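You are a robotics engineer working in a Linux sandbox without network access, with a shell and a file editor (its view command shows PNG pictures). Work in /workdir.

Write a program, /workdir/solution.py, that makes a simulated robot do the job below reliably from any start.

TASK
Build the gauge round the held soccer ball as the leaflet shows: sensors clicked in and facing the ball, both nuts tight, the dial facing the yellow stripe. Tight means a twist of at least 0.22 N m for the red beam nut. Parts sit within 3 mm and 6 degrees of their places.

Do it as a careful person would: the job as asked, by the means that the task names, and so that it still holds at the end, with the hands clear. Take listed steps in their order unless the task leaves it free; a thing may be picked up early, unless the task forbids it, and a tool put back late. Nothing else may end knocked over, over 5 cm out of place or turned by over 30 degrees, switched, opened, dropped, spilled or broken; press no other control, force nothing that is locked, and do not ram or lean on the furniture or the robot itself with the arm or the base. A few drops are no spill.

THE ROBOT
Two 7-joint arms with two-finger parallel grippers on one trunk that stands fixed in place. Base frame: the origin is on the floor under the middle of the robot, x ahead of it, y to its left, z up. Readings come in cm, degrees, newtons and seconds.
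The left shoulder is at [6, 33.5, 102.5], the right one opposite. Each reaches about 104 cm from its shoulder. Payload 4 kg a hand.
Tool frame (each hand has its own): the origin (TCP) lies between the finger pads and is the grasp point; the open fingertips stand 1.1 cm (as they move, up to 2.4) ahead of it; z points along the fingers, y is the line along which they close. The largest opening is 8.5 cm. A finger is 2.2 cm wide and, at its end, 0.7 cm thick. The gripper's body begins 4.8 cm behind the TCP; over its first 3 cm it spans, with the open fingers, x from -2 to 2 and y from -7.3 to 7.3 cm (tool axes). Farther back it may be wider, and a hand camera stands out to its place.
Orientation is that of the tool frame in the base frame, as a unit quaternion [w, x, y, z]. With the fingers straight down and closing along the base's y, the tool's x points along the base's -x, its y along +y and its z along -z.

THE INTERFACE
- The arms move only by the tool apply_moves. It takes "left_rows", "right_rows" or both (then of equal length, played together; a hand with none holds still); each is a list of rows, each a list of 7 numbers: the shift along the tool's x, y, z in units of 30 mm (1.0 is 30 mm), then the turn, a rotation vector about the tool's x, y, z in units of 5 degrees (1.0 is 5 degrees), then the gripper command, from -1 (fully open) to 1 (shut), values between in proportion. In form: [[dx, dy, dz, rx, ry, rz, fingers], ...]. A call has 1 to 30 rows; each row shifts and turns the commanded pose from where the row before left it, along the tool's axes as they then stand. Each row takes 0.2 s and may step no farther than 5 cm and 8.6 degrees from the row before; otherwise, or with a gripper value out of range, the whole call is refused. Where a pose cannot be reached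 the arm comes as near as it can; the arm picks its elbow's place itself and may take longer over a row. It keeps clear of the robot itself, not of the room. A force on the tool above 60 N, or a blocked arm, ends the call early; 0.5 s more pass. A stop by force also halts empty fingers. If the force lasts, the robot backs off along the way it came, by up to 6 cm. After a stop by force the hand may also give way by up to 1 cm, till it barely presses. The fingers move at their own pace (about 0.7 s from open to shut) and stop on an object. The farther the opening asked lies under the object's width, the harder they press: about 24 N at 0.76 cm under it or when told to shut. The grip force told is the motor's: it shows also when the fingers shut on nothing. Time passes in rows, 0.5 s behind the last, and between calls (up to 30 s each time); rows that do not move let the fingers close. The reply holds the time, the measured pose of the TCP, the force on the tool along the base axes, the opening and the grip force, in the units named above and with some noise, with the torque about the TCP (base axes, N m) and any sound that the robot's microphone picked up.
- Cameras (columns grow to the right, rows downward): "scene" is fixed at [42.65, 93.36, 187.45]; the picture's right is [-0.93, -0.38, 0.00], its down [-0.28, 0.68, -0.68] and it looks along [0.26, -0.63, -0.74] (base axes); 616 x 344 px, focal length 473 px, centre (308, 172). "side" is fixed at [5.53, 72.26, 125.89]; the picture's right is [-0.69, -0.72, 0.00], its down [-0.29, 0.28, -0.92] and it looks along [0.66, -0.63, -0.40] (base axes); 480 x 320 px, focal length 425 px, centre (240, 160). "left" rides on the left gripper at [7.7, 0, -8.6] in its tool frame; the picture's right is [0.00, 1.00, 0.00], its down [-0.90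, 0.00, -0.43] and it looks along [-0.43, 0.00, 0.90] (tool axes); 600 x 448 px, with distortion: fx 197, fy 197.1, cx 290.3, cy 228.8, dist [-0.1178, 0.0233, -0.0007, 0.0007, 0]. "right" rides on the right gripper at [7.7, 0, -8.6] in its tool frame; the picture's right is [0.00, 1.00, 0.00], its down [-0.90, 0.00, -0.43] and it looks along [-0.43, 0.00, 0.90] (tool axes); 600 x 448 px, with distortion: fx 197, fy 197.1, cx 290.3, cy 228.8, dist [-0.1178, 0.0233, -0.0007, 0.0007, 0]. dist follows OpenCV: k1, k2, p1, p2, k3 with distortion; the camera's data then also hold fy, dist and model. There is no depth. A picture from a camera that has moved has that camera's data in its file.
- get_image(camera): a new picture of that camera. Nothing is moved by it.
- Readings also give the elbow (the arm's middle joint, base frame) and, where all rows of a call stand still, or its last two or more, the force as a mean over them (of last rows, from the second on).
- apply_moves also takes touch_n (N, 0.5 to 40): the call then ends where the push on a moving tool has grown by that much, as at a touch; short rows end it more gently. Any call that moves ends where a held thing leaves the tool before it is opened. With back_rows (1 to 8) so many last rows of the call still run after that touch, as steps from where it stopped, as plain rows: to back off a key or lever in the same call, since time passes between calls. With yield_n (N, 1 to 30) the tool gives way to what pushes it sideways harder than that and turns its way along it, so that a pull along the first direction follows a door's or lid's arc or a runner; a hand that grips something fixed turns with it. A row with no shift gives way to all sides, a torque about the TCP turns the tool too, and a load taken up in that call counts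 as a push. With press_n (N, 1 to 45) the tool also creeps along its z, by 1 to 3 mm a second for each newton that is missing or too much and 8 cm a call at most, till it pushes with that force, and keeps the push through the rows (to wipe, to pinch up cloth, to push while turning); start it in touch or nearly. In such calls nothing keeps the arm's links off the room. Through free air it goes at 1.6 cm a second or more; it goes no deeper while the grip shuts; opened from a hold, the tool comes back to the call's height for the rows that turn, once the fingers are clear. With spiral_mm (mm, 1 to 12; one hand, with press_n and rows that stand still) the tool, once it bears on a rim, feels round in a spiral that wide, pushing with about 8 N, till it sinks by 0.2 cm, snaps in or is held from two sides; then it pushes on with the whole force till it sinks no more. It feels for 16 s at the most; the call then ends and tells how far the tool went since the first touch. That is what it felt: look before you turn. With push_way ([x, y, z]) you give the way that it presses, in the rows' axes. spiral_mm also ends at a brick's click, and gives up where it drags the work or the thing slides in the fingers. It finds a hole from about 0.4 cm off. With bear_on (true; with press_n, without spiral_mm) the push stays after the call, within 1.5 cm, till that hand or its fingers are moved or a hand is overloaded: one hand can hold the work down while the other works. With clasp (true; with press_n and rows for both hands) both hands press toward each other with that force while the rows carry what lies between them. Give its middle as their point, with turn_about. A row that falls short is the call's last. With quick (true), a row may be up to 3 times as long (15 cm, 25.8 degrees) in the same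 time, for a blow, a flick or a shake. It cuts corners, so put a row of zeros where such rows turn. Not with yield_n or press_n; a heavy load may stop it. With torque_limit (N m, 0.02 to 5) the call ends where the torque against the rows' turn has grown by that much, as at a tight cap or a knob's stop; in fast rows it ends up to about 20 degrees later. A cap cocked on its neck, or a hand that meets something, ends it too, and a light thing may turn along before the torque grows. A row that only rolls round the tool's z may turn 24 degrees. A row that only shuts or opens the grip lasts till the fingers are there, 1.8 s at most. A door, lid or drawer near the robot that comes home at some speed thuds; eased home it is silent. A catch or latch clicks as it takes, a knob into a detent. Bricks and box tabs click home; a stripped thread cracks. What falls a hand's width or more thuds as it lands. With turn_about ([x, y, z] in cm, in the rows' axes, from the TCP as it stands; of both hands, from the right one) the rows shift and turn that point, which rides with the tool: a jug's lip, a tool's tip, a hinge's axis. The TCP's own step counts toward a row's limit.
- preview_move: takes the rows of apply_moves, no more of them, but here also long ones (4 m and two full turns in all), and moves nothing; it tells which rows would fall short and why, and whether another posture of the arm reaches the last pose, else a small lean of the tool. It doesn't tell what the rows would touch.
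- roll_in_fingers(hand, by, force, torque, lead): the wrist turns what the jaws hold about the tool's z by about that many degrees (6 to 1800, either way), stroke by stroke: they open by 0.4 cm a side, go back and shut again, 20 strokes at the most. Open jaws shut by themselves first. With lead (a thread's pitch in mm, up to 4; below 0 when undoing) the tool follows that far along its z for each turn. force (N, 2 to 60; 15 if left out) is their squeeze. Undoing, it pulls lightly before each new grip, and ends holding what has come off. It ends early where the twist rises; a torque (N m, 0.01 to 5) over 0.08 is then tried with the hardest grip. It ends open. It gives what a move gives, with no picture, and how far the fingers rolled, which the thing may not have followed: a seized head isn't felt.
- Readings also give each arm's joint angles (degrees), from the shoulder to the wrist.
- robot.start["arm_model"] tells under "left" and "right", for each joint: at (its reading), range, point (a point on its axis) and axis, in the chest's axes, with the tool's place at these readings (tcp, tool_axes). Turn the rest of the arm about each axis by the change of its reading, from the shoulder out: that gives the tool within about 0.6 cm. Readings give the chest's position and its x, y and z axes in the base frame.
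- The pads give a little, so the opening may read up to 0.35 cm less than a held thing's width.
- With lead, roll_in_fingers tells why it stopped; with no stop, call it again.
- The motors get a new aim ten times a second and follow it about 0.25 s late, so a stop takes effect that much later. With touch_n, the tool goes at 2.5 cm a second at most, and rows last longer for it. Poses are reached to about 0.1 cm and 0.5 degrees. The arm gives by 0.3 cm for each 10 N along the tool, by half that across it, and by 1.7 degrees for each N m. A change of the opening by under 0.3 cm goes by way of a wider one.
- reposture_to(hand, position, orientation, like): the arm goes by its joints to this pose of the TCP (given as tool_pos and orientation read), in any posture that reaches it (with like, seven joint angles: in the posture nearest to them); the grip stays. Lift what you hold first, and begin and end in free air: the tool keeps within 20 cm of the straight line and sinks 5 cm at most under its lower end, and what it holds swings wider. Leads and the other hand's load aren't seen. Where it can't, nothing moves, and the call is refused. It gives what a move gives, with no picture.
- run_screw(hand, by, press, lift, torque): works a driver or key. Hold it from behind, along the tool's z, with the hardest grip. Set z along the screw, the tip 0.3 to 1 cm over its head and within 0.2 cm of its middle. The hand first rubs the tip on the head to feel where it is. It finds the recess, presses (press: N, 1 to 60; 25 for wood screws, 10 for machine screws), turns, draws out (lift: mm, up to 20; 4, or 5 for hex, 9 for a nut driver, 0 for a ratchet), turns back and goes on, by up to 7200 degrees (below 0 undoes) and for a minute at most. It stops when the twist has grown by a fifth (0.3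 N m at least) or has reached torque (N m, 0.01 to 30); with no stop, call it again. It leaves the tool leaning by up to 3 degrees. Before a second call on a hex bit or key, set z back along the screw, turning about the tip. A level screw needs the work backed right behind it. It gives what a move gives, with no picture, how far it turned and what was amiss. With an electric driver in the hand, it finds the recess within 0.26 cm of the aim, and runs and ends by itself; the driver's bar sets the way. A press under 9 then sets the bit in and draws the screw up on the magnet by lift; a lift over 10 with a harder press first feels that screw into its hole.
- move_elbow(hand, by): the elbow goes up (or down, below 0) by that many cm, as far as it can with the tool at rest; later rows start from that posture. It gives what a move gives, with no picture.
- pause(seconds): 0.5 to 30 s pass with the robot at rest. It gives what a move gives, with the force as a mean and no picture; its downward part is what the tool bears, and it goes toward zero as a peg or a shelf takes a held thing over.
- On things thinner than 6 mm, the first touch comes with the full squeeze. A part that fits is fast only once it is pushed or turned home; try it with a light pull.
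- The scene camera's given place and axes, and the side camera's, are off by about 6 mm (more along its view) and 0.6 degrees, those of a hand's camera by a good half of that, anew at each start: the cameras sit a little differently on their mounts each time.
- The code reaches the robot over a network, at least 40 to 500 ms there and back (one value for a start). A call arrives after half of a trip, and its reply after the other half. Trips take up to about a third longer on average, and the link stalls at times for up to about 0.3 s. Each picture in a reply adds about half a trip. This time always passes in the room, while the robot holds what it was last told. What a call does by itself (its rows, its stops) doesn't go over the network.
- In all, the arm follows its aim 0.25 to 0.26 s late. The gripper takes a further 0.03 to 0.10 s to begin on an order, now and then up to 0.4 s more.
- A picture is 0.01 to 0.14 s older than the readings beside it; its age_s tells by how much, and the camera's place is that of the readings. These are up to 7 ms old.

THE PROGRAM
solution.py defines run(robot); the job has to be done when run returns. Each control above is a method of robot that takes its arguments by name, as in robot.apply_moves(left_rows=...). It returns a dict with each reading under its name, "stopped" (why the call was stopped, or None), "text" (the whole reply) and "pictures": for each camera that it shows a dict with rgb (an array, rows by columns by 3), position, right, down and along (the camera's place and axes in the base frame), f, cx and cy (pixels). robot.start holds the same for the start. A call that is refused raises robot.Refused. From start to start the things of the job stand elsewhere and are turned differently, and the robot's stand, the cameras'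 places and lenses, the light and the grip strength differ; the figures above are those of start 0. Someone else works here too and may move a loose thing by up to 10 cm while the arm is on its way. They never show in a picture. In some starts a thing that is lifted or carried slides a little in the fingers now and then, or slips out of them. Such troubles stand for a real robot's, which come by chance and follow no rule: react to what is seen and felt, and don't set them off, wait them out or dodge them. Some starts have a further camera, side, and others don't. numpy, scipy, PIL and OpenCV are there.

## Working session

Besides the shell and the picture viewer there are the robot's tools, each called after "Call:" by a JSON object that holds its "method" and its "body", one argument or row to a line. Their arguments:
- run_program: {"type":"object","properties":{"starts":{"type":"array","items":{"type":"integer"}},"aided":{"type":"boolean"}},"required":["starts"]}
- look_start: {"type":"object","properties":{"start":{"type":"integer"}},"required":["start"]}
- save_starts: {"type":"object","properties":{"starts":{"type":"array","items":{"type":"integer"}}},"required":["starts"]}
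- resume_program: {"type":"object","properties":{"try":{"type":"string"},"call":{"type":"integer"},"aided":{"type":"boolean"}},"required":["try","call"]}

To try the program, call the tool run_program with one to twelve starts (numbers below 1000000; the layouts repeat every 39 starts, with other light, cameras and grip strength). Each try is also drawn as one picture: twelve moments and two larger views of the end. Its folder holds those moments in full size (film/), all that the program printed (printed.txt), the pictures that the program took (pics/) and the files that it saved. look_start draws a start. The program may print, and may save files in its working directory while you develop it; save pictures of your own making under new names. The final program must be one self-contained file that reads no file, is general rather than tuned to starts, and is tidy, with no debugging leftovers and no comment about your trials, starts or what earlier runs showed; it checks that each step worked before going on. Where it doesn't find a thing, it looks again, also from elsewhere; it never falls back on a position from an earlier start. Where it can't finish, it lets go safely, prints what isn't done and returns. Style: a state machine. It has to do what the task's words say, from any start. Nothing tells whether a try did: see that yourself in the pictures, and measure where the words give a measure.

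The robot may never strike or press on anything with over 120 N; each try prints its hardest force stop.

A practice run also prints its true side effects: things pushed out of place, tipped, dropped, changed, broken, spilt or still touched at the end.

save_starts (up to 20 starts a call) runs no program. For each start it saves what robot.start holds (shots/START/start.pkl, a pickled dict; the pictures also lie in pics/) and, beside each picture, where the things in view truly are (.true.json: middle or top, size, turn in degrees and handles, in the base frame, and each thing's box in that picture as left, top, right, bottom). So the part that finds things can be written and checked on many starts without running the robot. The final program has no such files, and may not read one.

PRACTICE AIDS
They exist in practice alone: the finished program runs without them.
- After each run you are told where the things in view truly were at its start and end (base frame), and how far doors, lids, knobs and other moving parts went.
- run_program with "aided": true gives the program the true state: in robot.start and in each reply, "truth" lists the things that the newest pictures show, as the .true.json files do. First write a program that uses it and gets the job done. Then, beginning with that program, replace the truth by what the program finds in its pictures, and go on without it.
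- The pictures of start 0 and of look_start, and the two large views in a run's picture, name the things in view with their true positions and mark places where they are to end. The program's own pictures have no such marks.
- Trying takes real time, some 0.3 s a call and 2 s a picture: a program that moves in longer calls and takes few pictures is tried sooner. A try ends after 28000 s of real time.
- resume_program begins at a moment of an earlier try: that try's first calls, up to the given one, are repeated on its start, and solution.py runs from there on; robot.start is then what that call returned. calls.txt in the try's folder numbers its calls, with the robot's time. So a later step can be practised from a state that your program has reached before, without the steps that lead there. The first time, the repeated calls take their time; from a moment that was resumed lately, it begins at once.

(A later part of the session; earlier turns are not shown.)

```bash
cd /workdir; sed -n 1,340p src/h_job.py
```

```text
# --------------------------------------------------------------------------- the job

SIDES = {"right": -1, "left": 1}
OVERVIEWS = {"right": [shift(55, -45, 105) @ aim(0, 20), shift(50, -14, 100) @ aim(5, 22)],
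             "left": [shift(55, 25, 105) @ aim(0, 20)]}
PARKING = {"right": shift(41, -49, 108) @ aim(0, 25), "left": shift(41, 49, 108) @ aim(0, 25)}
# Where a hand looks from: its place from the base's middle, its yaw and its pitch, for the left side.
CLOSE_LOOKS = [(-16, 17, 14, -10, 22), (-5, 28, 16, -55, 20), (7, 35, 19, 0, 20), (-16, 36, 19, 0, 15)]
FURTHER_LOOKS = [(-22, 0, 17, 0, 25), (10, 30, 20, -35, 40), (-8, 47, 22, -15, 25), (-18, 22, 30, 0, 20),
                 (-12, 18, 42, 0, 22), (-12, 5, 44, 0, 22)]
FACE_LOOK = (-17, 0, 32, 0, 45)
LIFT = 3.5                  # how far a part is taken straight up off the bench
PECKS = [(0, 0), (-1, 0), (1, 0), (0, -1), (0, 1), (-1, -1), (1, 1), (-1, 1), (1, -1), (0, 0)]
STROKE = 105                # how far a nut is turned with one grip
THREAD_HEIGHT = 0.75        # how far over its seat a nut meets the thread
NUT_TORQUE = 0.35           # N m
MOST_SETBACKS = 8           # in one step


class Step:
    """One part to be built in; seat is its place in the base's axes."""

    def __init__(self, name, kind, seat):
        self.name, self.kind, self.seat = name, kind, seat
        self.done, self.detours = False, 0
        self.shunned = []       # moves that the arm could not begin

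    def allows(self, move):
        return not any(move.resembles(other) for other in self.shunned)


def leaflet_steps():
    """The steps in the leaflet's order."""
    def pair(kind, height, reach=POST_REACH):
        return [Step(f"{side} {kind.name}", kind, shift(0, sign * reach, height) @ turn(z=-90 * sign))
                for side, sign in SIDES.items()]

    carriers, beam_top = SOCKET_HEIGHT + SPACER_HEIGHT, POST_LENGTH + BEAM_THICKNESS
    return [*pair(POST, 0), *pair(SPACER, SOCKET_HEIGHT), *pair(CARRIER, carriers),
            *pair(SENSOR, carriers + CARRIER_HEIGHT, POST_REACH - SENSOR_REACH),
            Step("beam", BEAM, shift(z=POST_LENGTH) @ turn(z=90)), *pair(NUT, beam_top),
            Step("bush", BUSH, shift(z=beam_top)), Step("dial", DIAL, shift(z=BALL_HEIGHT + BALL_RADIUS + DIAL_STEM))]


class Job:
    """A state machine: each state is a method that returns the next state, or None at the end.

    survey -> next_step -> plan -> approach -> pick -> bring -> put [-> screw] -> release [-> snap]
    -> inspect -> next_step [-> check_face] -> tick_off -> next_step ... -> finish. A Setback leads to
    recover, and from there to look_round or carry_on; too many of them lead to give_up.
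    """

    def __init__(self, robot):
        self.robot, readings = robot, dict(robot.start)
        self.arms = {hand: Arm(robot, hand, readings) for hand in SIDES}
        self.steps = leaflet_steps()
        self.bench = Bench([step.kind for step in self.steps])
        self.step = self.part = self.arm = self.move = None
        self.final = False      # whether the move under way ends in the part's seat
        self.setbacks = 0

    def run(self):
        state = self.survey
        state = DEV.begin(self, state)  # dev
        while state:
            try:
                DEV.enter(self, state)  # dev
                state = state()
            except (Setback, self.robot.Refused) as trouble:
                print(f"{self.step.name if self.step else 'survey'}: {trouble}")
                LOG("SETBACK", trouble)  # dev
                self.setbacks += 1
                state = self.recover if self.setbacks <= MOST_SETBACKS else self.give_up

    # ----------------------------------------------------------------------- getting about

    def room(self, arm):
        """What one arm has to keep clear of, the other arm included."""
        return self.bench.room(balls=[ball for other in self.arms.values() if other is not arm for ball in other.bulk()])

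    def park(self, arm):
        if apart(arm.aimed, PARKING[arm.hand])[0] > 1:
            arm.go(PARKING[arm.hand], self.room(arm))
            if abs(arm.reading("elbow")[1]) < 28:       # it would be in the other arm's way
                arm.raise_elbow(20)

    def make_room_for(self, arm):
        for other in self.arms.values():
            if other is not arm:
                self.park(other)

    def look_from(self, arm, tool):
        arm.go(tool, self.room(arm))
        return arm.look()

    def lookouts(self, arm, looks):
        sign, middle = SIDES[arm.hand], shift(*self.bench.base[:3, 3])
        return [middle @ shift(x, sign * y, z) @ aim(sign * yaw, pitch) for x, y, z, yaw, pitch in looks]

    # ----------------------------------------------------------------------- seats

    @property
    def seat(self):
        return self.bench.base @ self.step.seat

    def loose_parts(self):
        """The parts that could serve for this step; one that is already on the seat is the only one."""
        loose = [part for part in self.bench.parts if part.kind is self.step.kind and not part.built and part.pose is not None]
        return [part for part in loose if self.on_seat(part)] or loose

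    def on_seat(self, part):
        """Whether a part is in its seat or on the way into it."""
        x, y, z = part.middle - carry(self.seat, part.kind.middle)
        return math.hypot(x, y) < 1.2 and -1 < z < part.kind.hover and lean(part.pose) < 20

    def is_home(self, part):
        kind, (x, y, z) = part.kind, part.middle - carry(self.seat, part.kind.middle)
        if kind in (SENSOR, NUT):
            return part.fast and self.on_seat(part) and kind.angle(part.pose, self.seat) < 30
        askew = lean(part.pose) > 12 if kind is BUSH else kind.angle(part.pose, self.seat) > 5
        return math.hypot(x, y) < 0.6 and -1 < z < 0.4 and not askew

    def target(self, part):
        """The part's seat. The fingers hold a sensor and the bush too low to take them all the way home."""
        kind, room = part.kind, self.bench.room(part)
        if kind is SENSOR:
            side = np.sign(self.step.seat[1, 3])
            pose = self.seat @ shift(z=0.55) @ turn(y=-2) @ turn(z=-2 * side)      # leaning away from the ball
            lead = np.array([[0, 0, kind.hover - 0.55], [-2.5, -0.3 * side, 3.5]]) @ self.bench.base[:3, :3].T
            return Site(pose, lead, room, kind.rim, kind.home, cramped=True)
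        short = 0.5 if kind is BUSH else 0
        return Site(raised(self.seat, short), straight_up(kind.hover - short), room, kind.rim, kind.home, STROKE * (kind is NUT))

    def source(self, part, target):
        """Where a part is taken from. One that sits badly in its seat is drawn out the way it went in."""
        if not self.on_seat(part):
            return Site(part.pose, straight_up(DIAL_STEM + 1.4 if in_block(part.pose) else LIFT), target.room)
        out = max((part.pose - target.poses[0])[2, 3], 0)
        return target.but(poses=part.pose, lead=target.lead - out * UP)

    def stops(self, part):
        """Sites at which a part can be set down: the hole in the block that it came in, and the bench."""
        room = self.bench.room(part)
        if part.hole is not None:
            depth, step = (PEG_LENGTH, 180) if part.kind is SENSOR else (DIAL_STEM, 30)
            yield Site(part.hole @ spins(step), np.outer([depth + 0.45, depth + 3.5], UP), room, depth)
        for rest in part.kind.rests:
            poses = self.bench.free_places(part, part.kind, rest)
            if len(poses):
                yield Site(poses, straight_up(LIFT), room)

    # ----------------------------------------------------------------------- states: finding things

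    def survey(self):
        """Finds the base, with it how the two hand cameras really sit, and then the parts."""
        self.bench.base, views = None, []
        for hand, arm in self.arms.items():
            aside = shift(*DICE.normal(0, min(self.setbacks, 2), 3))
            own = [self.look_from(arm, aside @ tool) for tool in OVERVIEWS[hand]]
            arm.lens.wood = wood_tint(own)
            views += own
        self.bench.base = find_stripe(views)
        if self.bench.base is None:
            raise Setback("the yellow stripe is not to be seen")
        for arm in self.arms.values():
            self.make_room_for(arm)
            views += [self.look_from(arm, aside @ tool) for tool in self.lookouts(arm, CLOSE_LOOKS)]
            self.park(arm)
            views.append(arm.look())
        base = calibrate(views, self.bench.base)
        if base is None:
            raise Setback("the base does not fit its pictures")
        self.bench.base = base
        self.bench.find_leaflet(views)
        if self.bench.leaflet is None and not self.setbacks:
            raise Setback("the leaflet is not to be seen")
        self.setbacks = 0
        for part in self.bench.parts:
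            self.bench.find(part, views)
        return self.look_round

    def look_round(self):
        """Looks for the parts that are not known, from one place after another, the likeliest first."""
        bench = self.bench
        lost = [part for part in bench.parts if part.pose is None]
        if not lost:
            return self.next_step
        place = next((part.last_seen for part in lost if part.last_seen is not None), bench.base[:3, 3])
        lookouts = [(arm, tool) for arm in self.arms.values() for tool in self.lookouts(arm, CLOSE_LOOKS + FURTHER_LOOKS)]
        lookouts.sort(key=lambda lookout: np.linalg.norm((carry(lookout[1], np.array([5, 0, 12])) - place) * [1, 1, 0.7]))
        lookouts.sort(key=lambda lookout, first=lookouts[0][0]: lookout[0] is not first)
        views = []
        for arm, tool in lookouts:
            if bench.room().tool_gaps(tool[None], gripper_balls(WIDEST))[0] < 2:
                continue
            self.make_room_for(arm)
            if arm.asked_opening < WIDEST:
                arm.open_to(WIDEST)
            try:
                views.append(self.look_from(arm, tool))
            except NoWay:
                continue
            if len(views) > 1:
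                self.seek(lost, views[-4:])
            if all(part.pose is not None for part in lost):
                break
        return self.next_step

    def seek(self, parts, views):
        """Looks for lost parts in some views, first on the seat. A part that fell may have shifted the leaflet."""
        self.bench.find_leaflet(views)
        for part in parts:
            if part.pose is None and part is self.part and self.final and not self.step.done:
                search, freedom = self.bench.search(views, part), propped(part.kind, self.seat)
                match = max((search.near(raised(self.seat, share * part.kind.rim), freedom) for share in (0, 0.5, 1)),
                            key=lambda match: match.sure * match.merit)
                DEV.found(part, match)  # dev
                if match.sure:
                    part.pose, part.level = match.pose, False
            if part.pose is None:
                self.bench.find(part, views)

    def next_step(self):
        self.step = next((step for step in self.steps if not step.done), None)
        if self.step is None:
            return self.finish
        parts = self.loose_parts()
        if not parts:
            self.setbacks += 2
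            raise Setback("the part is not to be seen")
        if self.is_home(parts[0]):
            self.part = parts[0]
            return self.check_face if self.part.kind is DIAL else self.tick_off
        if parts[0] is self.part and self.part.kind is SENSOR and self.on_seat(self.part) and self.setbacks < 2:
            return self.snap
        return self.plan

    # ----------------------------------------------------------------------- states: planning

    def plan(self):
        """Chooses the part, the arm and the grip; a part is set down between where none will do."""
        for self.final, moves in self.choices():
            for move in moves:
                move.cost += 0.5 * self.setbacks * DICE.random()
            self.move = best_of(moves, 2 if self.final else 8)
            if self.move:
                self.part, self.arm = self.move.part, self.move.arm
                self.step.detours += not self.final
                LOG("plan", self.final, self.arm.hand, self.move.cost, self.move.strain, desc(self.move.take.tool), self.move.take.opening, "->", desc(self.move.leave.tool), self.move.leave.opening)  # dev
                LOG("  route", len(self.move.rows), "risk %.1f" % drop_risk(self.move.rows[:, :3, 3], self.bench.ball).sum(), self.move.rows[::3, :3, 3].round().astype(int).tolist())  # dev
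                return self.approach
        self.step.shunned.clear()
        if self.setbacks % 2:
            for part in self.loose_parts():
                part.forget()
        raise Setback("there is no way to take it to its place")

    def choices(self):
        """Lists of moves, from the plainest on, and whether they end in the seat."""
        parts = self.loose_parts()
        yield True, [move for part in parts for move in self.direct_moves(part)]
        for stops in zip(*map(self.stops, parts)) if self.step.detours < 6 else ():
            yield False, [move for part, stop in zip(parts, stops) for move in self.detours(part, stop)]
        if self.step.detours < 8:
            yield False, [move for part in parts if not self.on_seat(part) for move in self.fetches(part)]

    def moves_between(self, arm, part, source, target):
        return list(filter(self.step.allows, moves_between(arm, part, source, target)))

    def direct_moves(self, part):
        moves, site = [], self.target(part)
        for arm in self.arms.values():
            target = Options(part.kind, site, arm.chain)
            source = Options(part.kind, self.source(part, site), arm.chain, np.isfinite(target.least))
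            moves += self.moves_between(arm, part, source, target)
        for move in moves:
            move.cost += apart(part.pose, self.seat)[0] / 25
        return moves

    def stop_cost(self, start, stop):
        """What it costs to set a part down at a place on its way to the seat; more near the bench's edge."""
        return (apart(start, stop)[0] + apart(stop, self.seat)[0]) / 40 + 8 * drop_risk(stop[:3, 3] + 8 * UP, self.bench.ball)

    def detours(self, part, stop, most=4):
        """Moves to a place from which another grip or the other arm can take the part to its seat."""
        kind, target = part.kind, self.target(part)
        source, fitting, legs = self.source(part, target), kind.over_bench(stop.poses[0]), {}
        for arm, site in itertools.product(self.arms.values(), (source, target)):
            there = Options(kind, site, arm.chain, fitting)
            here = Options(kind, stop, arm.chain, there.cheapest_grips())
            legs[arm, site] = there, (here.by_pose() + there.least + kind.grips[2]).min(1)
        extras = [self.stop_cost(part.pose, pose) + kind.angle(pose, self.seat) / 120
                  if apart(pose, part.pose)[0] > 3 or kind.angle(pose, part.pose) > 20 else np.inf for pose in stop.poses]
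        totals = [(legs[first, source][1][i] + legs[second, target][1][i] + extra, first, second, i)
                  for first, second in itertools.product(self.arms.values(), repeat=2) for i, extra in enumerate(extras)]
        totals, found = sorted((total for total in totals if total[0] < np.inf), key=lambda total: total[0]), []
        for _ in range(10):
            if not totals or len(found) == most:
                break
            (_, first, second, i), both = totals.pop(0), []
            for arm, site in ((first, source), (second, target)):
                there = legs[arm, site][0]
                here = Options(kind, stop.but(poses=stop.poses[i]), arm.chain, there.cheapest_grips())
                both.append(self.moves_between(arm, part, *((there, here) if site is source else (here, there))))
            onward = both[0] and best_of(both[1], 1, 3)
            for move in both[0] if onward else ():
                move.cost += onward.price + extras[i]
            if onward and best_of(both[0], 1, 3):
                found.append(best_of(both[0], 1, 3))
                totals = [total for total in totals if total[2] is not second or apart(*stop.poses[[i, total[3]]])[0] > 12]
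        return found

    def fetches(self, part):
        """Moves that take a part out of an awkward place with whatever grip there is, to where there is a way on."""
        kind, room = part.kind.as_it_lies(part.pose), self.bench.room(part)
        stop = Site(self.bench.free_places(part, kind, kind.laid(part.pose), 2.9), straight_up(LIFT), room)
        sources = {arm: Options(kind, Site(part.pose, straight_up(1.2), room), arm.chain) for arm in self.arms.values()}

        def ends(arm, poses):
            return Options(kind, stop.but(poses=poses), arm.chain, sources[arm].cheapest_grips())

        costs = np.min([(ends(arm, stop.poses).by_pose() + source.least + kind.grips[2]).min(1)
                        for arm, source in sources.items()], 0) + [self.stop_cost(self.seat, pose) for pose in stop.poses]
        fallback = []
        while np.isfinite(costs.min(initial=np.inf)):
            pose = stop.poses[costs.argmin()]
            moves = [move for arm, source in sources.items() for move in self.moves_between(arm, part, source, ends(arm, pose))]
            if moves and self.leads_on(part, pose):
                return moves
            fallback, judge = fallback or moves, part.kind if moves else kind
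            costs[[judge.angle(other, pose) < 1 and abs(other - pose)[1, 3] < 40 for other in stop.poses]] = np.inf
        return fallback if self.step.detours < 2 else []

    def leads_on(self, part, pose):
        """Whether a part could be taken to its seat if it lay at a pose."""
        here, part.pose = part.pose, pose
        found = best_of(self.direct_moves(part), 1, 4) or any(self.detours(part, stop, 1) for stop in self.stops(part))
        part.pose = here
```

```bash
cd /workdir; sed -n 341,680p src/h_job.py
```

```text
        return found

    # ----------------------------------------------------------------------- states: moving a part

    def approach(self):
        """Brings the open hand before the part and looks whether all is still as planned."""
        arm, part, take = self.arm, self.part, self.move.take
        self.make_room_for(arm)
        arm.open_to(take.opening)
        try:
            arm.go(take.back, self.room(arm), self.move.path, self.move.postures, self.move.strain)
        except NoWay:
            self.step.shunned.append(self.move)
            raise
        view = arm.look()
        match = self.bench.search([view], part).near(take.part, part.freedom(take.part))
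        DEV.match("approach", match, take.part, part.kind)  # dev
        if match.likely:
            part.pose = match.pose
            part.views.append(view)
        else:
            part.forget()
        if self.bench.review(view) or part.pose is None:
            raise Setback("something has been moved")
        distance, angle = apart(part.pose @ take.grip, take.tool)
        if distance > 0.8 or angle > 6:
            raise Setback("it lies otherwise than planned for")
        return self.pick

    def pick(self):
        """Puts the fingers round the part, looks once more, and grips."""
        arm, part, take = self.arm, self.part, self.move.take
        tool = part.pose @ take.grip
        if arm.glide(tool @ inverse(take.tool) @ take.back, tool, touch_n=6):
            part.forget()
            raise Setback("the fingers met something on their way to it")
        view, freedom = arm.look(), part.freedom(part.pose)
        DEV.match("alone", self.bench.search([view], part).fit(part.pose, freedom), part.pose, part.kind)  # dev
        if self.bench.search([view], part).fit(part.pose, freedom).refuted:
            part.forget()
            raise Setback("it is not between the fingers")
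        DEV.match("between", self.bench.search([*part.views[-2:], view], part).fit(part.pose, freedom), part.pose, part.kind)  # dev
        part.pose = self.bench.search([*part.views[-2:], view], part).fit(part.pose, freedom).pose
        tool = part.pose @ take.grip
        if apart(arm.tool, tool)[0] > 0.15:
            arm.aimed = arm.tool
            arm.glide(tool, step=0.3, touch_n=6)
        arm.open_to(0)
        if self.move.loose and 1 < arm.opening < self.move.width:
            self.move.width = round(arm.opening + 0.1, 1)
        if not arm.grips(self.move.width):
            arm.open_to(take.opening)
            part.forget()
            raise Setback("the fingers did not close on it")
        if part.kind is NUT and self.on_seat(part):
            self.move.leave = take
        # The pads centre the part and square it up; what is left is a shift and a turn between them.
        miss = inverse(arm.tool) @ tool
        arm.held = shift(miss[0, 3], 0, miss[2, 3]) @ turn(y=rotation_vector(miss)[1]) @ inverse(take.grip)
        part.note_hole()
        arm.load, arm.width, arm.heard_snap, part.pose, part.views = part, self.move.width, False, None, []
        return self.screw if self.move.leave is take else self.bring

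    def bring(self):
        arm, take = self.arm, self.move.take
        lead = [shift(*offset) @ arm.aimed for offset in take.site.lead]
        lead[-1] = between(lead[-2] if len(lead) > 1 else arm.aimed, lead[-1], 0.85)
        arm.fly([*along([arm.aimed, *lead, take.top], 1.3)[1:], *self.move.rows])
        return self.put

    def check_hold(self):
        """Looks how the part sits in the fingers, and takes note if it has slid."""
        arm, kind = self.arm, self.part.kind
        if not arm.grips(arm.width):
            raise Setback("it has left the fingers")
        view = arm.look()
        search, pose = self.bench.search([view], self.part), view.tool @ arm.held
        match = search.near(pose, gripped(kind, view.tool, arm.held))
        DEV.match("hold", match, pose, kind, view.tool)  # dev
        if not match.likely:
            match = search.near(pose, gripped(kind, view.tool, arm.held, 3))
            DEV.match("wide hold", match, pose, kind, view.tool)  # dev
            if match.support < 0.75 or not match.sure:
                return
        distance, angle = apart(view.tool, match.pose @ inverse(arm.held))
        if distance > 0.2 or angle > 1.5:
            arm.held = inverse(view.tool) @ match.pose

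    def holding_at(self, offset):
        """The tool's pose that holds the part at a shift from where it is to be left."""
        return shift(*offset) @ self.move.leave.part @ inverse(self.arm.held)

    def height(self):
        """How far the held part is over its seat, or over the place where it is to be set down."""
        middle, goal = self.part.kind.middle, self.seat if self.final else self.move.leave.part
        return (carry(self.arm.tool @ self.arm.held, middle) - carry(goal, middle))[2]

    def lower(self):
        """Lowers the part straight down till it bears, slowly near the rim and near the end."""
        arm, site = self.arm, self.move.leave.site
        start = self.height()
        heights, end = [start], (site.poses[0] - self.seat)[2, 3] if site.cramped else -1.2
        while heights[-1] > end:
            slow = abs(heights[-1] - site.rim) < 1.2 or heights[-1] < 1.2
            heights.append(max(heights[-1] - (0.2 if slow else 0.5), end))
        arm.play([raised(arm.aimed, height - start) for height in heights[1:]], touch_n=5)
        LOG("height", self.height())  # dev
        if not arm.grips(arm.width):
            raise Setback("it has left the fingers")

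    def put(self):
        """Lowers the part into its place by touch; where it bears on the rim, tries a little to each side."""
        arm, site = self.arm, self.move.leave.site
        self.check_hold()
        distance, angle = apart(self.holding_at(site.lead[-1]), self.move.leave.top)
        if distance > 0.8 or angle > 5:
            return self.carry_on
        if arm.glide(*map(self.holding_at, site.lead[::-1]), step=1.0, **({"touch_n": 5} if site.cramped else {})):
            raise Setback("the hand met something over the place")
        arm.aimed = arm.tool
        if not site.rim:
            self.lower()
            return self.release
        inside, above = max(0.7 * site.rim, site.rim - 1.5, site.home), self.holding_at(site.lead[0])
        for x, y in np.array(PECKS) * (0.2 if self.part.kind is SENSOR else 0.3):
            arm.glide_freely(raised(arm.aimed, min(0.8, (above - arm.aimed)[2, 3])), step=0.5)
            arm.glide_freely(moved_to(above, np.r_[above[:2, 3] + [x, y], arm.aimed[2, 3]]), step=0.5)
            self.lower()
            if self.height() < inside:
                return self.sink
        if self.part.kind is DIAL:      # feeling round would let its thin stem slide off the beam
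            raise Setback("it does not go into its place")
        return self.sink

    def sink(self):
        """Takes the part the rest of the way home; where it sticks, feels round for the way on."""
        arm, kind, site, spirals = self.arm, self.part.kind, self.move.leave.site, 0
        while self.height() > site.home:
            before = self.height()
            self.lower()
            if self.height() > before - 0.15:
                if spirals == 2 and self.height() < min(3, site.rim / 2):
                    break       # it may have slid in the fingers; the next look will tell
                if spirals == 2:
                    raise Setback("it does not go into its place")
                spirals += 1
                arm.play([arm.aimed] * 3, spiral_mm=5, **arm.pressing(6 if kind is SENSOR else 12))
                LOG("height", self.height())  # dev
        if kind is NUT and self.height() < THREAD_HEIGHT / 2:
            arm.glide_freely(self.holding_at(site.lead[0]), step=1.0)
            arm.held = kind.turned_round(arm.held)
            raise Setback("it slid over the thread, so it is upside down")
        return self.screw if kind is NUT else self.release

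    def screw(self):
        """Runs a nut down its stud, stroke by stroke, and tightens it."""
        arm, part, opening = self.arm, self.part, self.move.leave.opening
        axis, start, misses = carry(arm.tool @ arm.held, part.kind.middle), raised(arm.tool, -self.height()), 0
        spare = Room([box(0, 130, -70, 70, 0, self.seat[2, 3])], []).tool_gaps(start[None], gripper_balls(arm.width))[0]
        start = raised(start, -np.clip(spare - 0.35, -0.2, 0.3))      # as low as the beam lets the fingers go
        LOG("spare", spare)  # dev
        part.pose, part.level, arm.load = self.seat, False, None      # the stud keeps it from here on

        def turned(tool, angles):
            return [shift(*axis) @ turn(z=-angle) @ shift(*-axis) @ tool for angle in angles]

        def swing_back():
            angle = apart(start, arm.aimed)[1]
            rows = [arm.aimed, *turned(start, np.linspace(angle, 0, 2 + int(angle / 8))[1:])]
            arm.play(rows, [opening] * len(rows))
            arm.aimed = arm.tool

        def tighten():
            swing_back()
            arm.play([start, start], [opening, 0])
            for angle in range(3, STROKE, 3):
                arm.play(turned(start, [angle] * 3))
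                LOG("tighten", angle, "twist", arm.twist(axis))  # dev
                if arm.twist(axis) > NUT_TORQUE:
                    return True
                if angle > 12 and arm.twist(axis) < 0.06:
                    return False
            return False

        arm.play(turned(arm.aimed, np.linspace(5, STROKE, 21)), torque_limit=0.25, **arm.pressing(5))
        for _ in range(40):
            swing_back()
            rows = [start, start, *turned(start, np.linspace(7.5, STROKE, 14))]
            stopped = arm.play(rows, [opening] + [arm.width - 0.45] * (len(rows) - 1), torque_limit=0.15)
            _ % 4 == 0 and DEV.nut(self)  # dev
            misses = 0 if arm.grips(arm.width) else misses + 1
            if misses == 3:
                arm.open_to(opening)
                part.forget()
                raise Setback("it has left its stud")
            if stopped and tighten():
                part.fast = True
                swing_back()
                return self.release
        arm.open_to(opening)
        raise Setback("it does not get tight")

    def release(self):
        arm, part, leave = self.arm, self.part, self.move.leave
        tool = arm.tool
        arm.open_to(leave.opening)
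        part.pose, part.level, arm.load = self.seat if self.final else leave.part, not self.final, None
        arm.glide_freely(shift(*(leave.back - leave.tool)[:3, 3]) @ tool, step=1.0 if leave.site.cramped else 2.0)
        return self.snap if leave.site.cramped else self.inspect

    def snap(self):
        """Presses a sensor home with the edge of the shut fingertips, till it clicks."""
        arm, side = self.arm, np.sign(self.step.seat[1, 3])
        camera_up = self.move.leave.tool[2, 0] > 0
        top = moved_to(self.bench.base, carry(self.seat, np.array([0.1, 0, SENSOR_HEIGHT])))
        tool = top @ aim(6 * side, 45, camera_up) @ shift(1.1 if camera_up else -1.1, 0, -fingertip(0))
        self.make_room_for(arm)
        arm.open_to(0)
        arm.go(raised(tool, 2), self.room(arm))
        for force in (6, 12, 18):
            touched = arm.glide(raised(tool, -0.8), step=0.25, touch_n=force)
            height = (arm.tool - tool)[2, 3]
            LOG("snap", arm.heard_snap, height)  # dev
            arm.glide_freely(raised(tool, 2))
            self.part.fast = arm.heard_snap or bool(touched and force > 15 and abs(height) < 0.15)
            if self.part.fast:
                break
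        arm.glide_freely(arm.aimed @ shift(z=-6))
        arm.open_to(5)
        if not self.part.fast:
            self.part.forget()
            raise Setback("it does not click")
        return self.inspect

    def inspect(self):
        """Looks whether the part is where it was left."""
        part, view = self.part, self.arm.look()
        freedom = seated(part.kind) if self.final else part.freedom(part.pose)
        match = self.bench.search([view], part).near(part.pose, freedom)
        DEV.match("inspect", match, part.pose, part.kind)  # dev
        if not match.likely:
            part.forget()
            raise Setback("it is not to be seen where it was left")
        if match.sure:
            part.pose, part.views = match.pose, [view]
        if self.final and not self.is_home(part):
            part.forget()
            raise Setback("it does not sit as it should")
        return self.next_step

    def check_face(self):
        """Looks at the dial from the front, since the hand that sets it sees only its rim."""
        arm, part = self.arm, self.part
        self.make_room_for(arm)
        search = self.bench.search([self.look_from(arm, tool) for tool in self.lookouts(arm, [FACE_LOOK])], part)
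        match = search.near(part.pose, seated(DIAL))
        DEV.match("face %.1f" % search.facing(part.pose), match, part.pose, DIAL)  # dev
        if not match.likely or search.facing(match.pose) < 1:
            part.forget()
            raise Setback("it is not to be seen from the front")
        part.pose = match.pose
        if DIAL.angle(part.pose, self.seat) > 90:
            raise Setback("it has its back to the stripe")
        return self.tick_off

    def tick_off(self):
        self.part.built = self.step.done = True
        self.part.pose, self.setbacks = self.seat, 0
        return self.next_step

    # ----------------------------------------------------------------------- states: mishaps and the end

    def free_hands(self):
        """Takes note of a lost load, and draws the empty hands out of tight places."""
        for arm in self.arms.values():
            if arm.load and not arm.grips(arm.width):
                arm.load.forget(arm.tool[:3, 3])
                arm.load = None
                if arm.opening > 0.3:
                    arm.open_to(arm.opening + 1)
            if not arm.load:
                arm.back_out(self.bench.room())

    def recover(self):
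        self.free_hands()
        if self.step is None and not any(part.pose is not None for part in self.bench.parts):
            return self.survey
        return self.carry_on if self.arm and self.arm.load else self.look_round

    def carry_on(self):
        """With the part still in the fingers, finds a new way to its seat, or else to a free place."""
        arm, part, leave = self.arm, self.part, self.move.leave
        arm.aimed = arm.tool
        x, y, z = (arm.tool - self.holding_at(leave.site.lead[0]))[:3, 3]
        if math.hypot(x, y) < 1.5 and z < 0:
            arm.glide_freely(raised(arm.aimed, -z), step=1.0)
        self.check_hold()
        seats = [(True, self.target(part))] if self.final and self.setbacks < 3 else []
        for final, site in seats + [(False, stop) for stop in self.stops(part) if self.setbacks < 4 or not stop.rim]:
            options = Options(part.kind, site, arm.chain, grips=(inverse(arm.held)[None], np.array([arm.width]), np.zeros(1)))
            options.costs += [self.stop_cost(arm.tool, pose) for pose in options.parts]
            for stance in options.stances(0, 6):
                if stance.settle(arm.chain, True):
                    arm.go(stance.top, self.room(arm), stance.path(True), stance.postures, stance.strain)
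                    self.final, self.move.leave = final, stance
                    return self.put
        raise Setback("there is no place to put it")

    def give_up(self):
        """Sets down what is held, and ends."""
        try:
            self.free_hands()
            if self.arm and self.arm.load:
                self.carry_on()
                self.put()
                self.release()
        except (Setback, self.robot.Refused) as trouble:
            print(f"letting go: {trouble}")
        return self.finish

    def finish(self):
        """Takes the hands away and tells what is left undone."""
        for arm in self.arms.values():
            try:
                self.park(arm)
            except (Setback, self.robot.Refused) as trouble:
                print(f"parking: {trouble}")
        undone = [step.name for step in self.steps if not step.done]
        print("Not done: " + ", ".join(undone) if undone else "The gauge is built.")


def run(robot):
    Job(robot).run()
```

```bash
cd /workdir; cat src/b_parts.py; cat ed.py; cat build.py; cat x5.py
```

```text
# --------------------------------------------------------------------------- the gripper

WIDEST = 8.54
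PAD_LENGTH = 3.75


def fingertip(opening):
    """How far the fingertips stand ahead of the TCP."""
    return -3.3 + math.sqrt(5.75 ** 2 - (opening / 2 - 0.57) ** 2)


def finger_joints(opening):
    """In the tool's y-z plane: the pad's hinge, the knuckle and the end of the driving link."""
    hinge = np.array([opening / 2 + 0.75, fingertip(opening) - 4.45])
    swing = math.radians(40) - math.asin((opening / 2 - 0.57) / 5.75)
    crank = np.array([3.06 + 3.4 * math.cos(swing - 0.2), -8.35 + 3.4 * math.sin(swing - 0.2)])
    return hinge, hinge + [1.8, -0.65], crank


def gripper_boxes(opening):
    """What of its own gripper a hand camera can have in its way, in tool axes."""
    half, tip = opening / 2, fingertip(opening)
    hinge, knuckle, crank = finger_joints(opening)
    finger = [box(-1.1, 1.1, half, half + 0.7, tip - PAD_LENGTH, tip),
              box(-0.7, 0.7, half + 0.7, half + 1.4, tip - PAD_LENGTH, tip - 0.7),
              box(-1.45, 1.45, half + 0.1, half + 3.1, tip - 5.4, tip - 3.8),
              bar((1.32, -7.75), hinge, 1.4, 3.9), bar(crank, knuckle, 1.4, 3.5)]
    return finger + placed(turn(z=180), finger) + [box(-1.9, 1.9, -3.2, 3.2, -10, -5.1)]


@functools.lru_cache(64)
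def gripper_balls(opening):
    """The gripper, its camera and the wrist as balls (x, y, z, radius) in tool axes."""
    half, tip = opening / 2, fingertip(opening)
    hinge, knuckle, crank = finger_joints(opening)
    balls = [(x, half + 0.35, tip - s, 0.35) for x in (-0.8, 0, 0.8) for s in (0.3, 1.2, 2.2, 3.3)]
    balls += [(x, half + 0.9, tip - s, 0.45) for x in (-0.25, 0.25) for s in (1.1, 2.0, 3.0)]
    balls += [(x, *at, 0.62) for x in (-0.85, 0, 0.85) for at in (hinge, (hinge + knuckle) / 2, knuckle)]
    for share in (0.25, 0.5, 0.75, 1.0):
        balls += [(x, *(knuckle + (crank - knuckle) * share), 0.7) for x in (-1.2, 0, 1.2)]
    for share in (0.25, 0.5, 0.75):
        balls += [(x, *(hinge + (np.array([1.32, -7.75]) - hinge) * share), 0.65) for x in (-1.35, 1.35)]
    balls += [(x, -y, z, r) for x, y, z, r in balls]
    balls += [(0, y, z, 2.0) for y, z in ((-1.2, -7.0), (1.2, -7.0), (-2.4, -8.8), (2.4, -8.8))]
    balls += [(x, y, -11.6, 1.8) for x, y in circle(2.3, sides=8)]
    balls += [(0, 0, -z, 4.4) for z in (14.5, 17, 19.5, 22)] + [(0, 0, -z, 5.4) for z in (25, 28)]
    balls += [(-4.7, y, z, 1.8) for y in (-0.8, 0.8) for z in (-9.3, -11.4)]
    balls += [(8.2, 0, -10.1, 2.4), (6.2, 0, -11.2, 1.2), (4.6, 0, -12.0, 1.2)]
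    balls += [(x, y, -15.5, 2.1) for x in (5.0, 7.2) for y in (-4.3, -2.1, 0, 2.1, 4.3)]
    return np.array(balls)


def pad_edges():
    """The edges of the wide-open pads that a hand camera sees, in tool axes."""
    shape, side, rubber, back = Shape(0.25), 0.965, 0.29, 0.825
    for sign in (1, -1):
        for ends in ([(-0.65, 0, 0), (0.65, 0, 0)], [(-side, 0, -0.4), (-side, 0, -3)], [(side, 0.1, 0), (side, 0.75, 0)],
                     [(side, back, -0.2), (side, back, -3.2)], [(side, rubber, -0.3), (side, rubber, -3.2)]):
            shape.edge(*(np.array(ends) + [0, 4.215, 0.86]) * [1, sign, 1], UP, UP, Shape.OUTLINE, np.eye(4))
    return shape


# --------------------------------------------------------------------------- the gauge's parts
# Each part's own z points up when it is built in; its origin is where it bears on its seat.

POST_REACH = 17.5       # from the ball's middle to either post
PLATE_THICKNESS = 1.2
SOCKET_HEIGHT = 5.0
POST_LENGTH = 27.8
STUD_LENGTH = 2.8
SPACER_HEIGHT = 6.0
CARRIER_HEIGHT = 2.6
SENSOR_REACH = 4.3      # from a post's axis to its sensor's peg
SENSOR_HEIGHT = 3.2
PEG_LENGTH = 1.0
BEAM_THICKNESS = 1.6
NUT_HEIGHT = 1.8
COLLAR_HEIGHT = 0.4     # under the nut's head
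COLLAR_RADIUS = 0.9
FLANGE_HEIGHT = 1.0
BUSH_SHANK = 1.4
DIAL_STEM = 3.6         # how much of the dial's stem is in the block
DIAL_MIDDLE = 4.3       # from there up to the middle of the face
BALL_RADIUS = 11.0
BALL_HEIGHT = 14.9      # its middle over the plate
BLOCK_HEIGHT = 4.2      # the wooden block that the sensors and the dial come in
DIAL_HOLE = 6.1         # from the block's middle


def base_shape():
    """Origin on the plate's top under the ball, y along it, the stripe on the side of -x."""
    shape = Shape(0.5).prism(rectangle(-6, 6, -22, 22), -PLATE_THICKNESS, 0)
    shape.outline(rectangle(-5.8, -5.2, -20, 20), 0)
    shape.drop((shape.points[:, 0] < -5.7) & (shape.points[:, 2] == 0))
    shape.spacing = 0.25
    for y in (-POST_REACH, POST_REACH):
        shape.prism(square(2.27, 0, y), 0, SOCKET_HEIGHT)
    return shape.bulk(circle(4.5), 0, 3).bulk(circle(10), 3, 8)


def block_shape():
    return Shape().bulk(rectangle(-9.5, 9.5, -3, 3), -BLOCK_HEIGHT, 0)


def leaflet_shape():
    """Origin on the bench under the middle of its lower edge; it leans back toward +x."""
    sheet = shift(z=0.55) @ turn(y=30)
    return Shape(0.5).prism(rectangle(0, 0.3, -21, 21), 0, 30, sheet).bulk(rectangle(0.5, 3, -21, 21), 1, 32, sheet)


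def post_shape():
    shape = Shape(0.4).prism(square(1.45), 0, POST_LENGTH)
    shape.tell([(0, 0, z) for z in (0.6, 1.4, POST_LENGTH - 0.8, POST_LENGTH + 1.5, POST_LENGTH + 2.2)],
               [(0, 0, -1.6), (0, 0, -2.2)] + [(x, y, POST_LENGTH + 2) for x, y in square(1.1)])
    shape.spacing = 0.2
    return shape.prism(circle(0.4, sides=12), POST_LENGTH, POST_LENGTH + STUD_LENGTH)


def spacer_shape():
    shape = Shape().prism(square(1.97), 0, SPACER_HEIGHT)
    return shape.outline(square(1.56), SPACER_HEIGHT).outline(square(1.56), 0, -1)


def carrier_shape():
    shape = Shape().prism(square(2.18), 0, CARRIER_HEIGHT).prism(rectangle(2.1, 5.78, -1.4, 1.4), 0, CARRIER_HEIGHT)
    shape.outline(square(1.56), CARRIER_HEIGHT).outline(square(1.56), 0, -1)
    return shape.outline(rectangle(SENSOR_REACH - 0.65, SENSOR_REACH + 0.65, -0.45, 0.45), CARRIER_HEIGHT)


def sensor_shape():
    """The window and the arrow's point are on the side of +x."""
    shape = Shape(0.15).prism(rectangle(-1.13, 1.15, -0.83, 0.83), 0, SENSOR_HEIGHT)
    shape.outline(np.array([[-0.42, -0.63], [1.15, 0], [-0.42, 0.63]]), SENSOR_HEIGHT + 0.05)
    return shape.bulk(rectangle(-0.6, 0.6, -0.4, 0.4), -PEG_LENGTH, 0)


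def beam_shape():
    shape = Shape(0.4).prism(rectangle(-19.48, 19.48, -1.47, 1.47), 0, BEAM_THICKNESS)
    for x, radius in ((-POST_REACH, 0.58), (0, 0.88), (POST_REACH, 0.58)):
        shape.outline(circle(radius, x, sides=16), BEAM_THICKNESS)
    return shape.tell([(x, y, 0.8) for x in (-18.8, 18.8) for y in (-0.9, 0.9)],
                      [(x, y, 0.8) for x in (-20.8, 20.8) for y in (-0.9, 0.9)])


def nut_shape():
    shape = Shape().prism(circle(1.67), COLLAR_HEIGHT, NUT_HEIGHT).prism(circle(COLLAR_RADIUS, sides=16), 0, COLLAR_HEIGHT)
    return shape.outline(circle(0.43, sides=12), NUT_HEIGHT).outline(circle(0.43, sides=12), 0, -1)


def bush_shape():
    shape = Shape().prism(circle(1.27), 0, FLANGE_HEIGHT).prism(circle(0.75), -BUSH_SHANK, 0)
    return shape.outline(circle(0.47, sides=12), FLANGE_HEIGHT)


def dial_shape():
    """The face is on the side of -x."""
    case = shift(z=DIAL_MIDDLE) @ turn(y=-90)
    shape = Shape().prism(circle(2.75, sides=48), -0.98, 0.98, case)
    shape.kinds[np.isclose(shape.points[:, 0], -0.98)] = Shape.ROUND      # the front rim shows only from the side
    shape.outline(circle(2.53, sides=48), 1.03, frame=case)
    shape.bulk(circle(0.6), 0, 1.5).bulk(circle(0.4), -DIAL_STEM, 0)
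    knob = circle(0.32, sides=12)
    return shape.bulk(knob, DIAL_MIDDLE + 2.8, DIAL_MIDDLE + 3.85).outline(knob, DIAL_MIDDLE + 3.85)


PADS, BASE, BLOCK = pad_edges(), base_shape(), block_shape()
def sub(f,old,new,count=1):
    f='/workdir/'+f; s=open(f).read(); assert old in s,(f,old); open(f,'w').write(s.replace(old,new,count))
def cut(f,a,b,new):
    f='/workdir/'+f; s=open(f).read(); i=s.index(a); j=len(s) if b is None else s.index(b,i); open(f,'w').write(s[:i]+new+s[j:])
import sys,glob,re,os
src=''.join(open(f).read() for f in sorted(glob.glob('/workdir/src/[a-y]_*.py')))
if sys.argv[1]=='final':
    src=''.join(l for l in src.splitlines(True) if not l.rstrip().endswith('# dev'))
else:
    extra=[open(a).read() if a.endswith('.py') else a for a in sys.argv[2:]]
    src=src+open('/workdir/devhead.py').read()+'\n'+'\n'.join(extra)+'''
def run(robot):
    job=DEV.make(robot)
    try: job.run()
    except Done: pass
    except Exception:
        import traceback; LOG(traceback.format_exc()); raise
'''
open('/workdir/solution.py','w').write(src)
DEV.cap=3300; DEV.most=40
_bring,_plan,_give_up=Job.bring,Job.plan,Job.give_up
ODDS=dict(post=.12,spacer=.2,carrier=.35,sensor=.4,beam=.2,nut=.35,bush=.6,dial=.75)
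def drops():
    if not hasattr(DEV,'drops'):
        g=np.random.default_rng(DEV.start+1000)
        DEV.drops={s.name:int(g.integers(7,42)) for s in leaflet_steps() if g.random()<ODDS[s.kind.name]}
        DEV.flip='dial' not in DEV.drops
        LOG('DROPS',DEV.drops)
    return DEV.drops
def bring(self):
    k=drops().pop(self.step.name,None)
    if k is None: return _bring(self)
    arm=self.arm
    def f(tools):
        del arm.fly
        j=max(6,min(k,len(tools)-2))
        arm.fly(tools[:j-4])
        arm.play(tools[j-4:j+1],[0]*2+[min(arm.width+1.5,8.5)]*3)
        arm.play([arm.aimed]*3)
        LOG('INJECT',self.step.name,j,len(tools),arm.tool[:3,3])
        arm.open_to(0)
        raise Setback('INJECTED at %s'%arm.tool[:3,3].round())
    arm.fly=f
    return _bring(self)
def plan(self):
    drops()
    if self.step.kind is DIAL and DEV.flip:
        DEV.flip=False; p=self.loose_parts()[0]; p.pose=DIAL.turned_round(p.pose); print('FLIPPED')
    return _plan(self)
def give_up(self):
    r=_give_up(self)
    if self.step and self.step.kind in (SENSOR,NUT) and not self.arm.load:
        print('SKIPPED',self.step.name); self.step.done=True; self.setbacks=0
        bad=[p for p in self.bench.parts if p.kind is self.step.kind and not p.built]
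        p=self.part if self.part in bad else bad[0]
        p.built=True
        if p.pose is None: self.bench.parts.remove(p)
        return self.next_step
    return r
Job.bring,Job.plan,Job.give_up=bring,plan,give_up
```

```bash
cd /workdir; cat lg.py; cat sm.py; cat t2.py; cat dbg.py; ls runs | tail -12; grep -n "SETBACK\|INJECT " runs/030_start48/log.txt | cut -c1-200
```

```text
import sys,re
# lg.py run [from call] [to call] [all]
f=sys.argv[1]; a=int(sys.argv[2]) if len(sys.argv)>2 else 0; b=int(sys.argv[3]) if len(sys.argv)>3 else 1e9; n=0
for l in open(f'/workdir/runs/{f}/log.txt'):
    m=re.match(r'\s+#(\d+)',l)
    if m: n=int(m[1])
    if n<a or n>b: continue
    if len(sys.argv)<5 and ((' repos ' in l and 'stopped' not in l) or ' picture ' in l or 'preview' in l or 'strain' in l or l.startswith('==')): continue
    l=l.rstrip().replace("the force on the tool changed by as much as was asked; cp now lies on the row's line, as far along as the tool got",'TOUCH').replace('stopped in ','').replace(' (left hand)','').replace(' (right hand)','').replace('; cp is now the measured one','').replace("'",'').replace(', ',' ')
    if 'J' not in sys.argv: l=re.sub(r' J\[.*?\]','',l)
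    print(re.sub(r' +',' ',l)[:230])
# sm.py out run:n[:kind] ... : overlays of logged matches
import sys
from dev import *
ims=[];labs=[]
for a in sys.argv[2:]:
    run,n,*k=a.split(':'); n=int(n); v=load_view(run,n)
    K=globals()[(k[0] if k else v.d['tag'].split('/')[0].split()[-1]).upper()]
    m=pickle.load(open(f'runs/{run}/m{n:04d}.pkl','rb'))
    ims.append(show(v,K,m['pose'],size=420,pad=45)); labs.append(a+' '+v.d['tag'])
sheet(ims,min(3,len(ims)),sys.argv[1],labels=labs)
from dbg import *
import re
for a in sys.argv[1:]:
    run,n=a.split(':'); st=int(run.split('start')[1])
    DEV.robot=type('R',(),dict(start=pickle.load(open(f'shots/{st%39}/start.pkl','rb'))))()
    c=sorted(glob.glob(f'runs/{run}/st_{n}-*recover.pkl'))[0]
    job=Upk(open(c,'rb')).load(); arm=job.arm; mv=job.move; room=job.room(arm); goal=mv.take.back
    print(c,desc(arm.tool),'->',desc(goal),'now',arm.posture.round(),'\n   want',mv.postures.round().tolist()[:3],'elbow',arm.chain.forward(mv.postures)[1][:3,3].round().tolist())
    print('own',arm.chain.trace(mv.postures,mv.path,room)[1],arm.chain.trace(mv.postures,mv.path,mv.take.site.room)[1],arm.chain.trace(mv.postures,mv.path)[1])
    for gate in arm.gates(goal,room):
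        rows=Way(arm.chain,room,arm.balls(),gate,goal).rows()
        if rows is None: print('  gate',gate[:3,3],'no rows'); continue
        trail,strains=arm.chain.trace(mv.postures,[*rows[::-1],gate]); starts=trail[-1,np.isfinite(strains)]
        s2=arm.chain.trace(starts,[gate,*rows,*mv.path],room)[1] if len(starts) else None
        print('  gate',gate[:3,3],len(rows),strains,s2, None if s2 is None else [len(arm.swings(arm.posture,starts[i:i+1],room)) for i in range(len(starts))])
    print('  retreats',[(len(r),p.round().tolist()) for r,p in arm.retreats(room)])
import sys,glob; sys.path.insert(0,'/workdir')
import solution as S
from solution import *
class R:
    class Refused(Exception): pass
DEV.robot=R()
def load(pat,i=-1):
    fs=sorted(glob.glob(pat),key=lambda f:int(f.split('-')[-2])); return Upk(open(fs[i],'rb')).load()
R.start=pickle.load(open('/workdir/shots/0/start.pkl','rb'))
027_start108
027_start109
030_start34
030_start35
030_start38
030_start39
030_start40
030_start41
030_start42
030_start43
030_start46
030_start48
165:INJECT left post 24 26 [70.66  8.17 97.31]
167:SETBACK INJECTED at [71.  8. 97.]
386:INJECT right carrier 39 50 [ 61.47 -34.3   86.28]
388:SETBACK INJECTED at [ 61. -34.  86.]
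453:SETBACK the right arm finds no way to its next place
550:INJECT left carrier 29 35 [57.46  5.1  82.05]
552:SETBACK INJECTED at [57.  5. 82.]
650:INJECT right sensor 7 57 [ 60.49 -43.71  86.99]
652:SETBACK INJECTED at [ 60. -44.  87.]
719:SETBACK there is no way to take it to its place
725:SETBACK there is no way to take it to its place
760:SETBACK something has been moved
778:SETBACK there is no way to take it to its place
795:SETBACK there is no way to take it to its place
800:SETBACK there is no way to take it to its place
826:SETBACK something has been moved
844:SETBACK there is no way to take it to its place
861:SETBACK there is no way to take it to its place
1065:SETBACK stopped in row 1 (left hand): the held thing left the tool; the commanded pose is now the measured one
1094:SETBACK it lies otherwise than planned for
1212:SETBACK it does not go into its place
1221:SETBACK stopped in row 8 (left hand): the arm was blocked; the commanded pose is now the measured one
1230:SETBACK stopped in row 7 (left hand): the arm was blocked; the commanded pose is now the measured one
1483:INJECT dial 10 27 [ 64.49 -38.76  91.28]
1485:SETBACK INJECTED at [ 64. -39.  91.]
```

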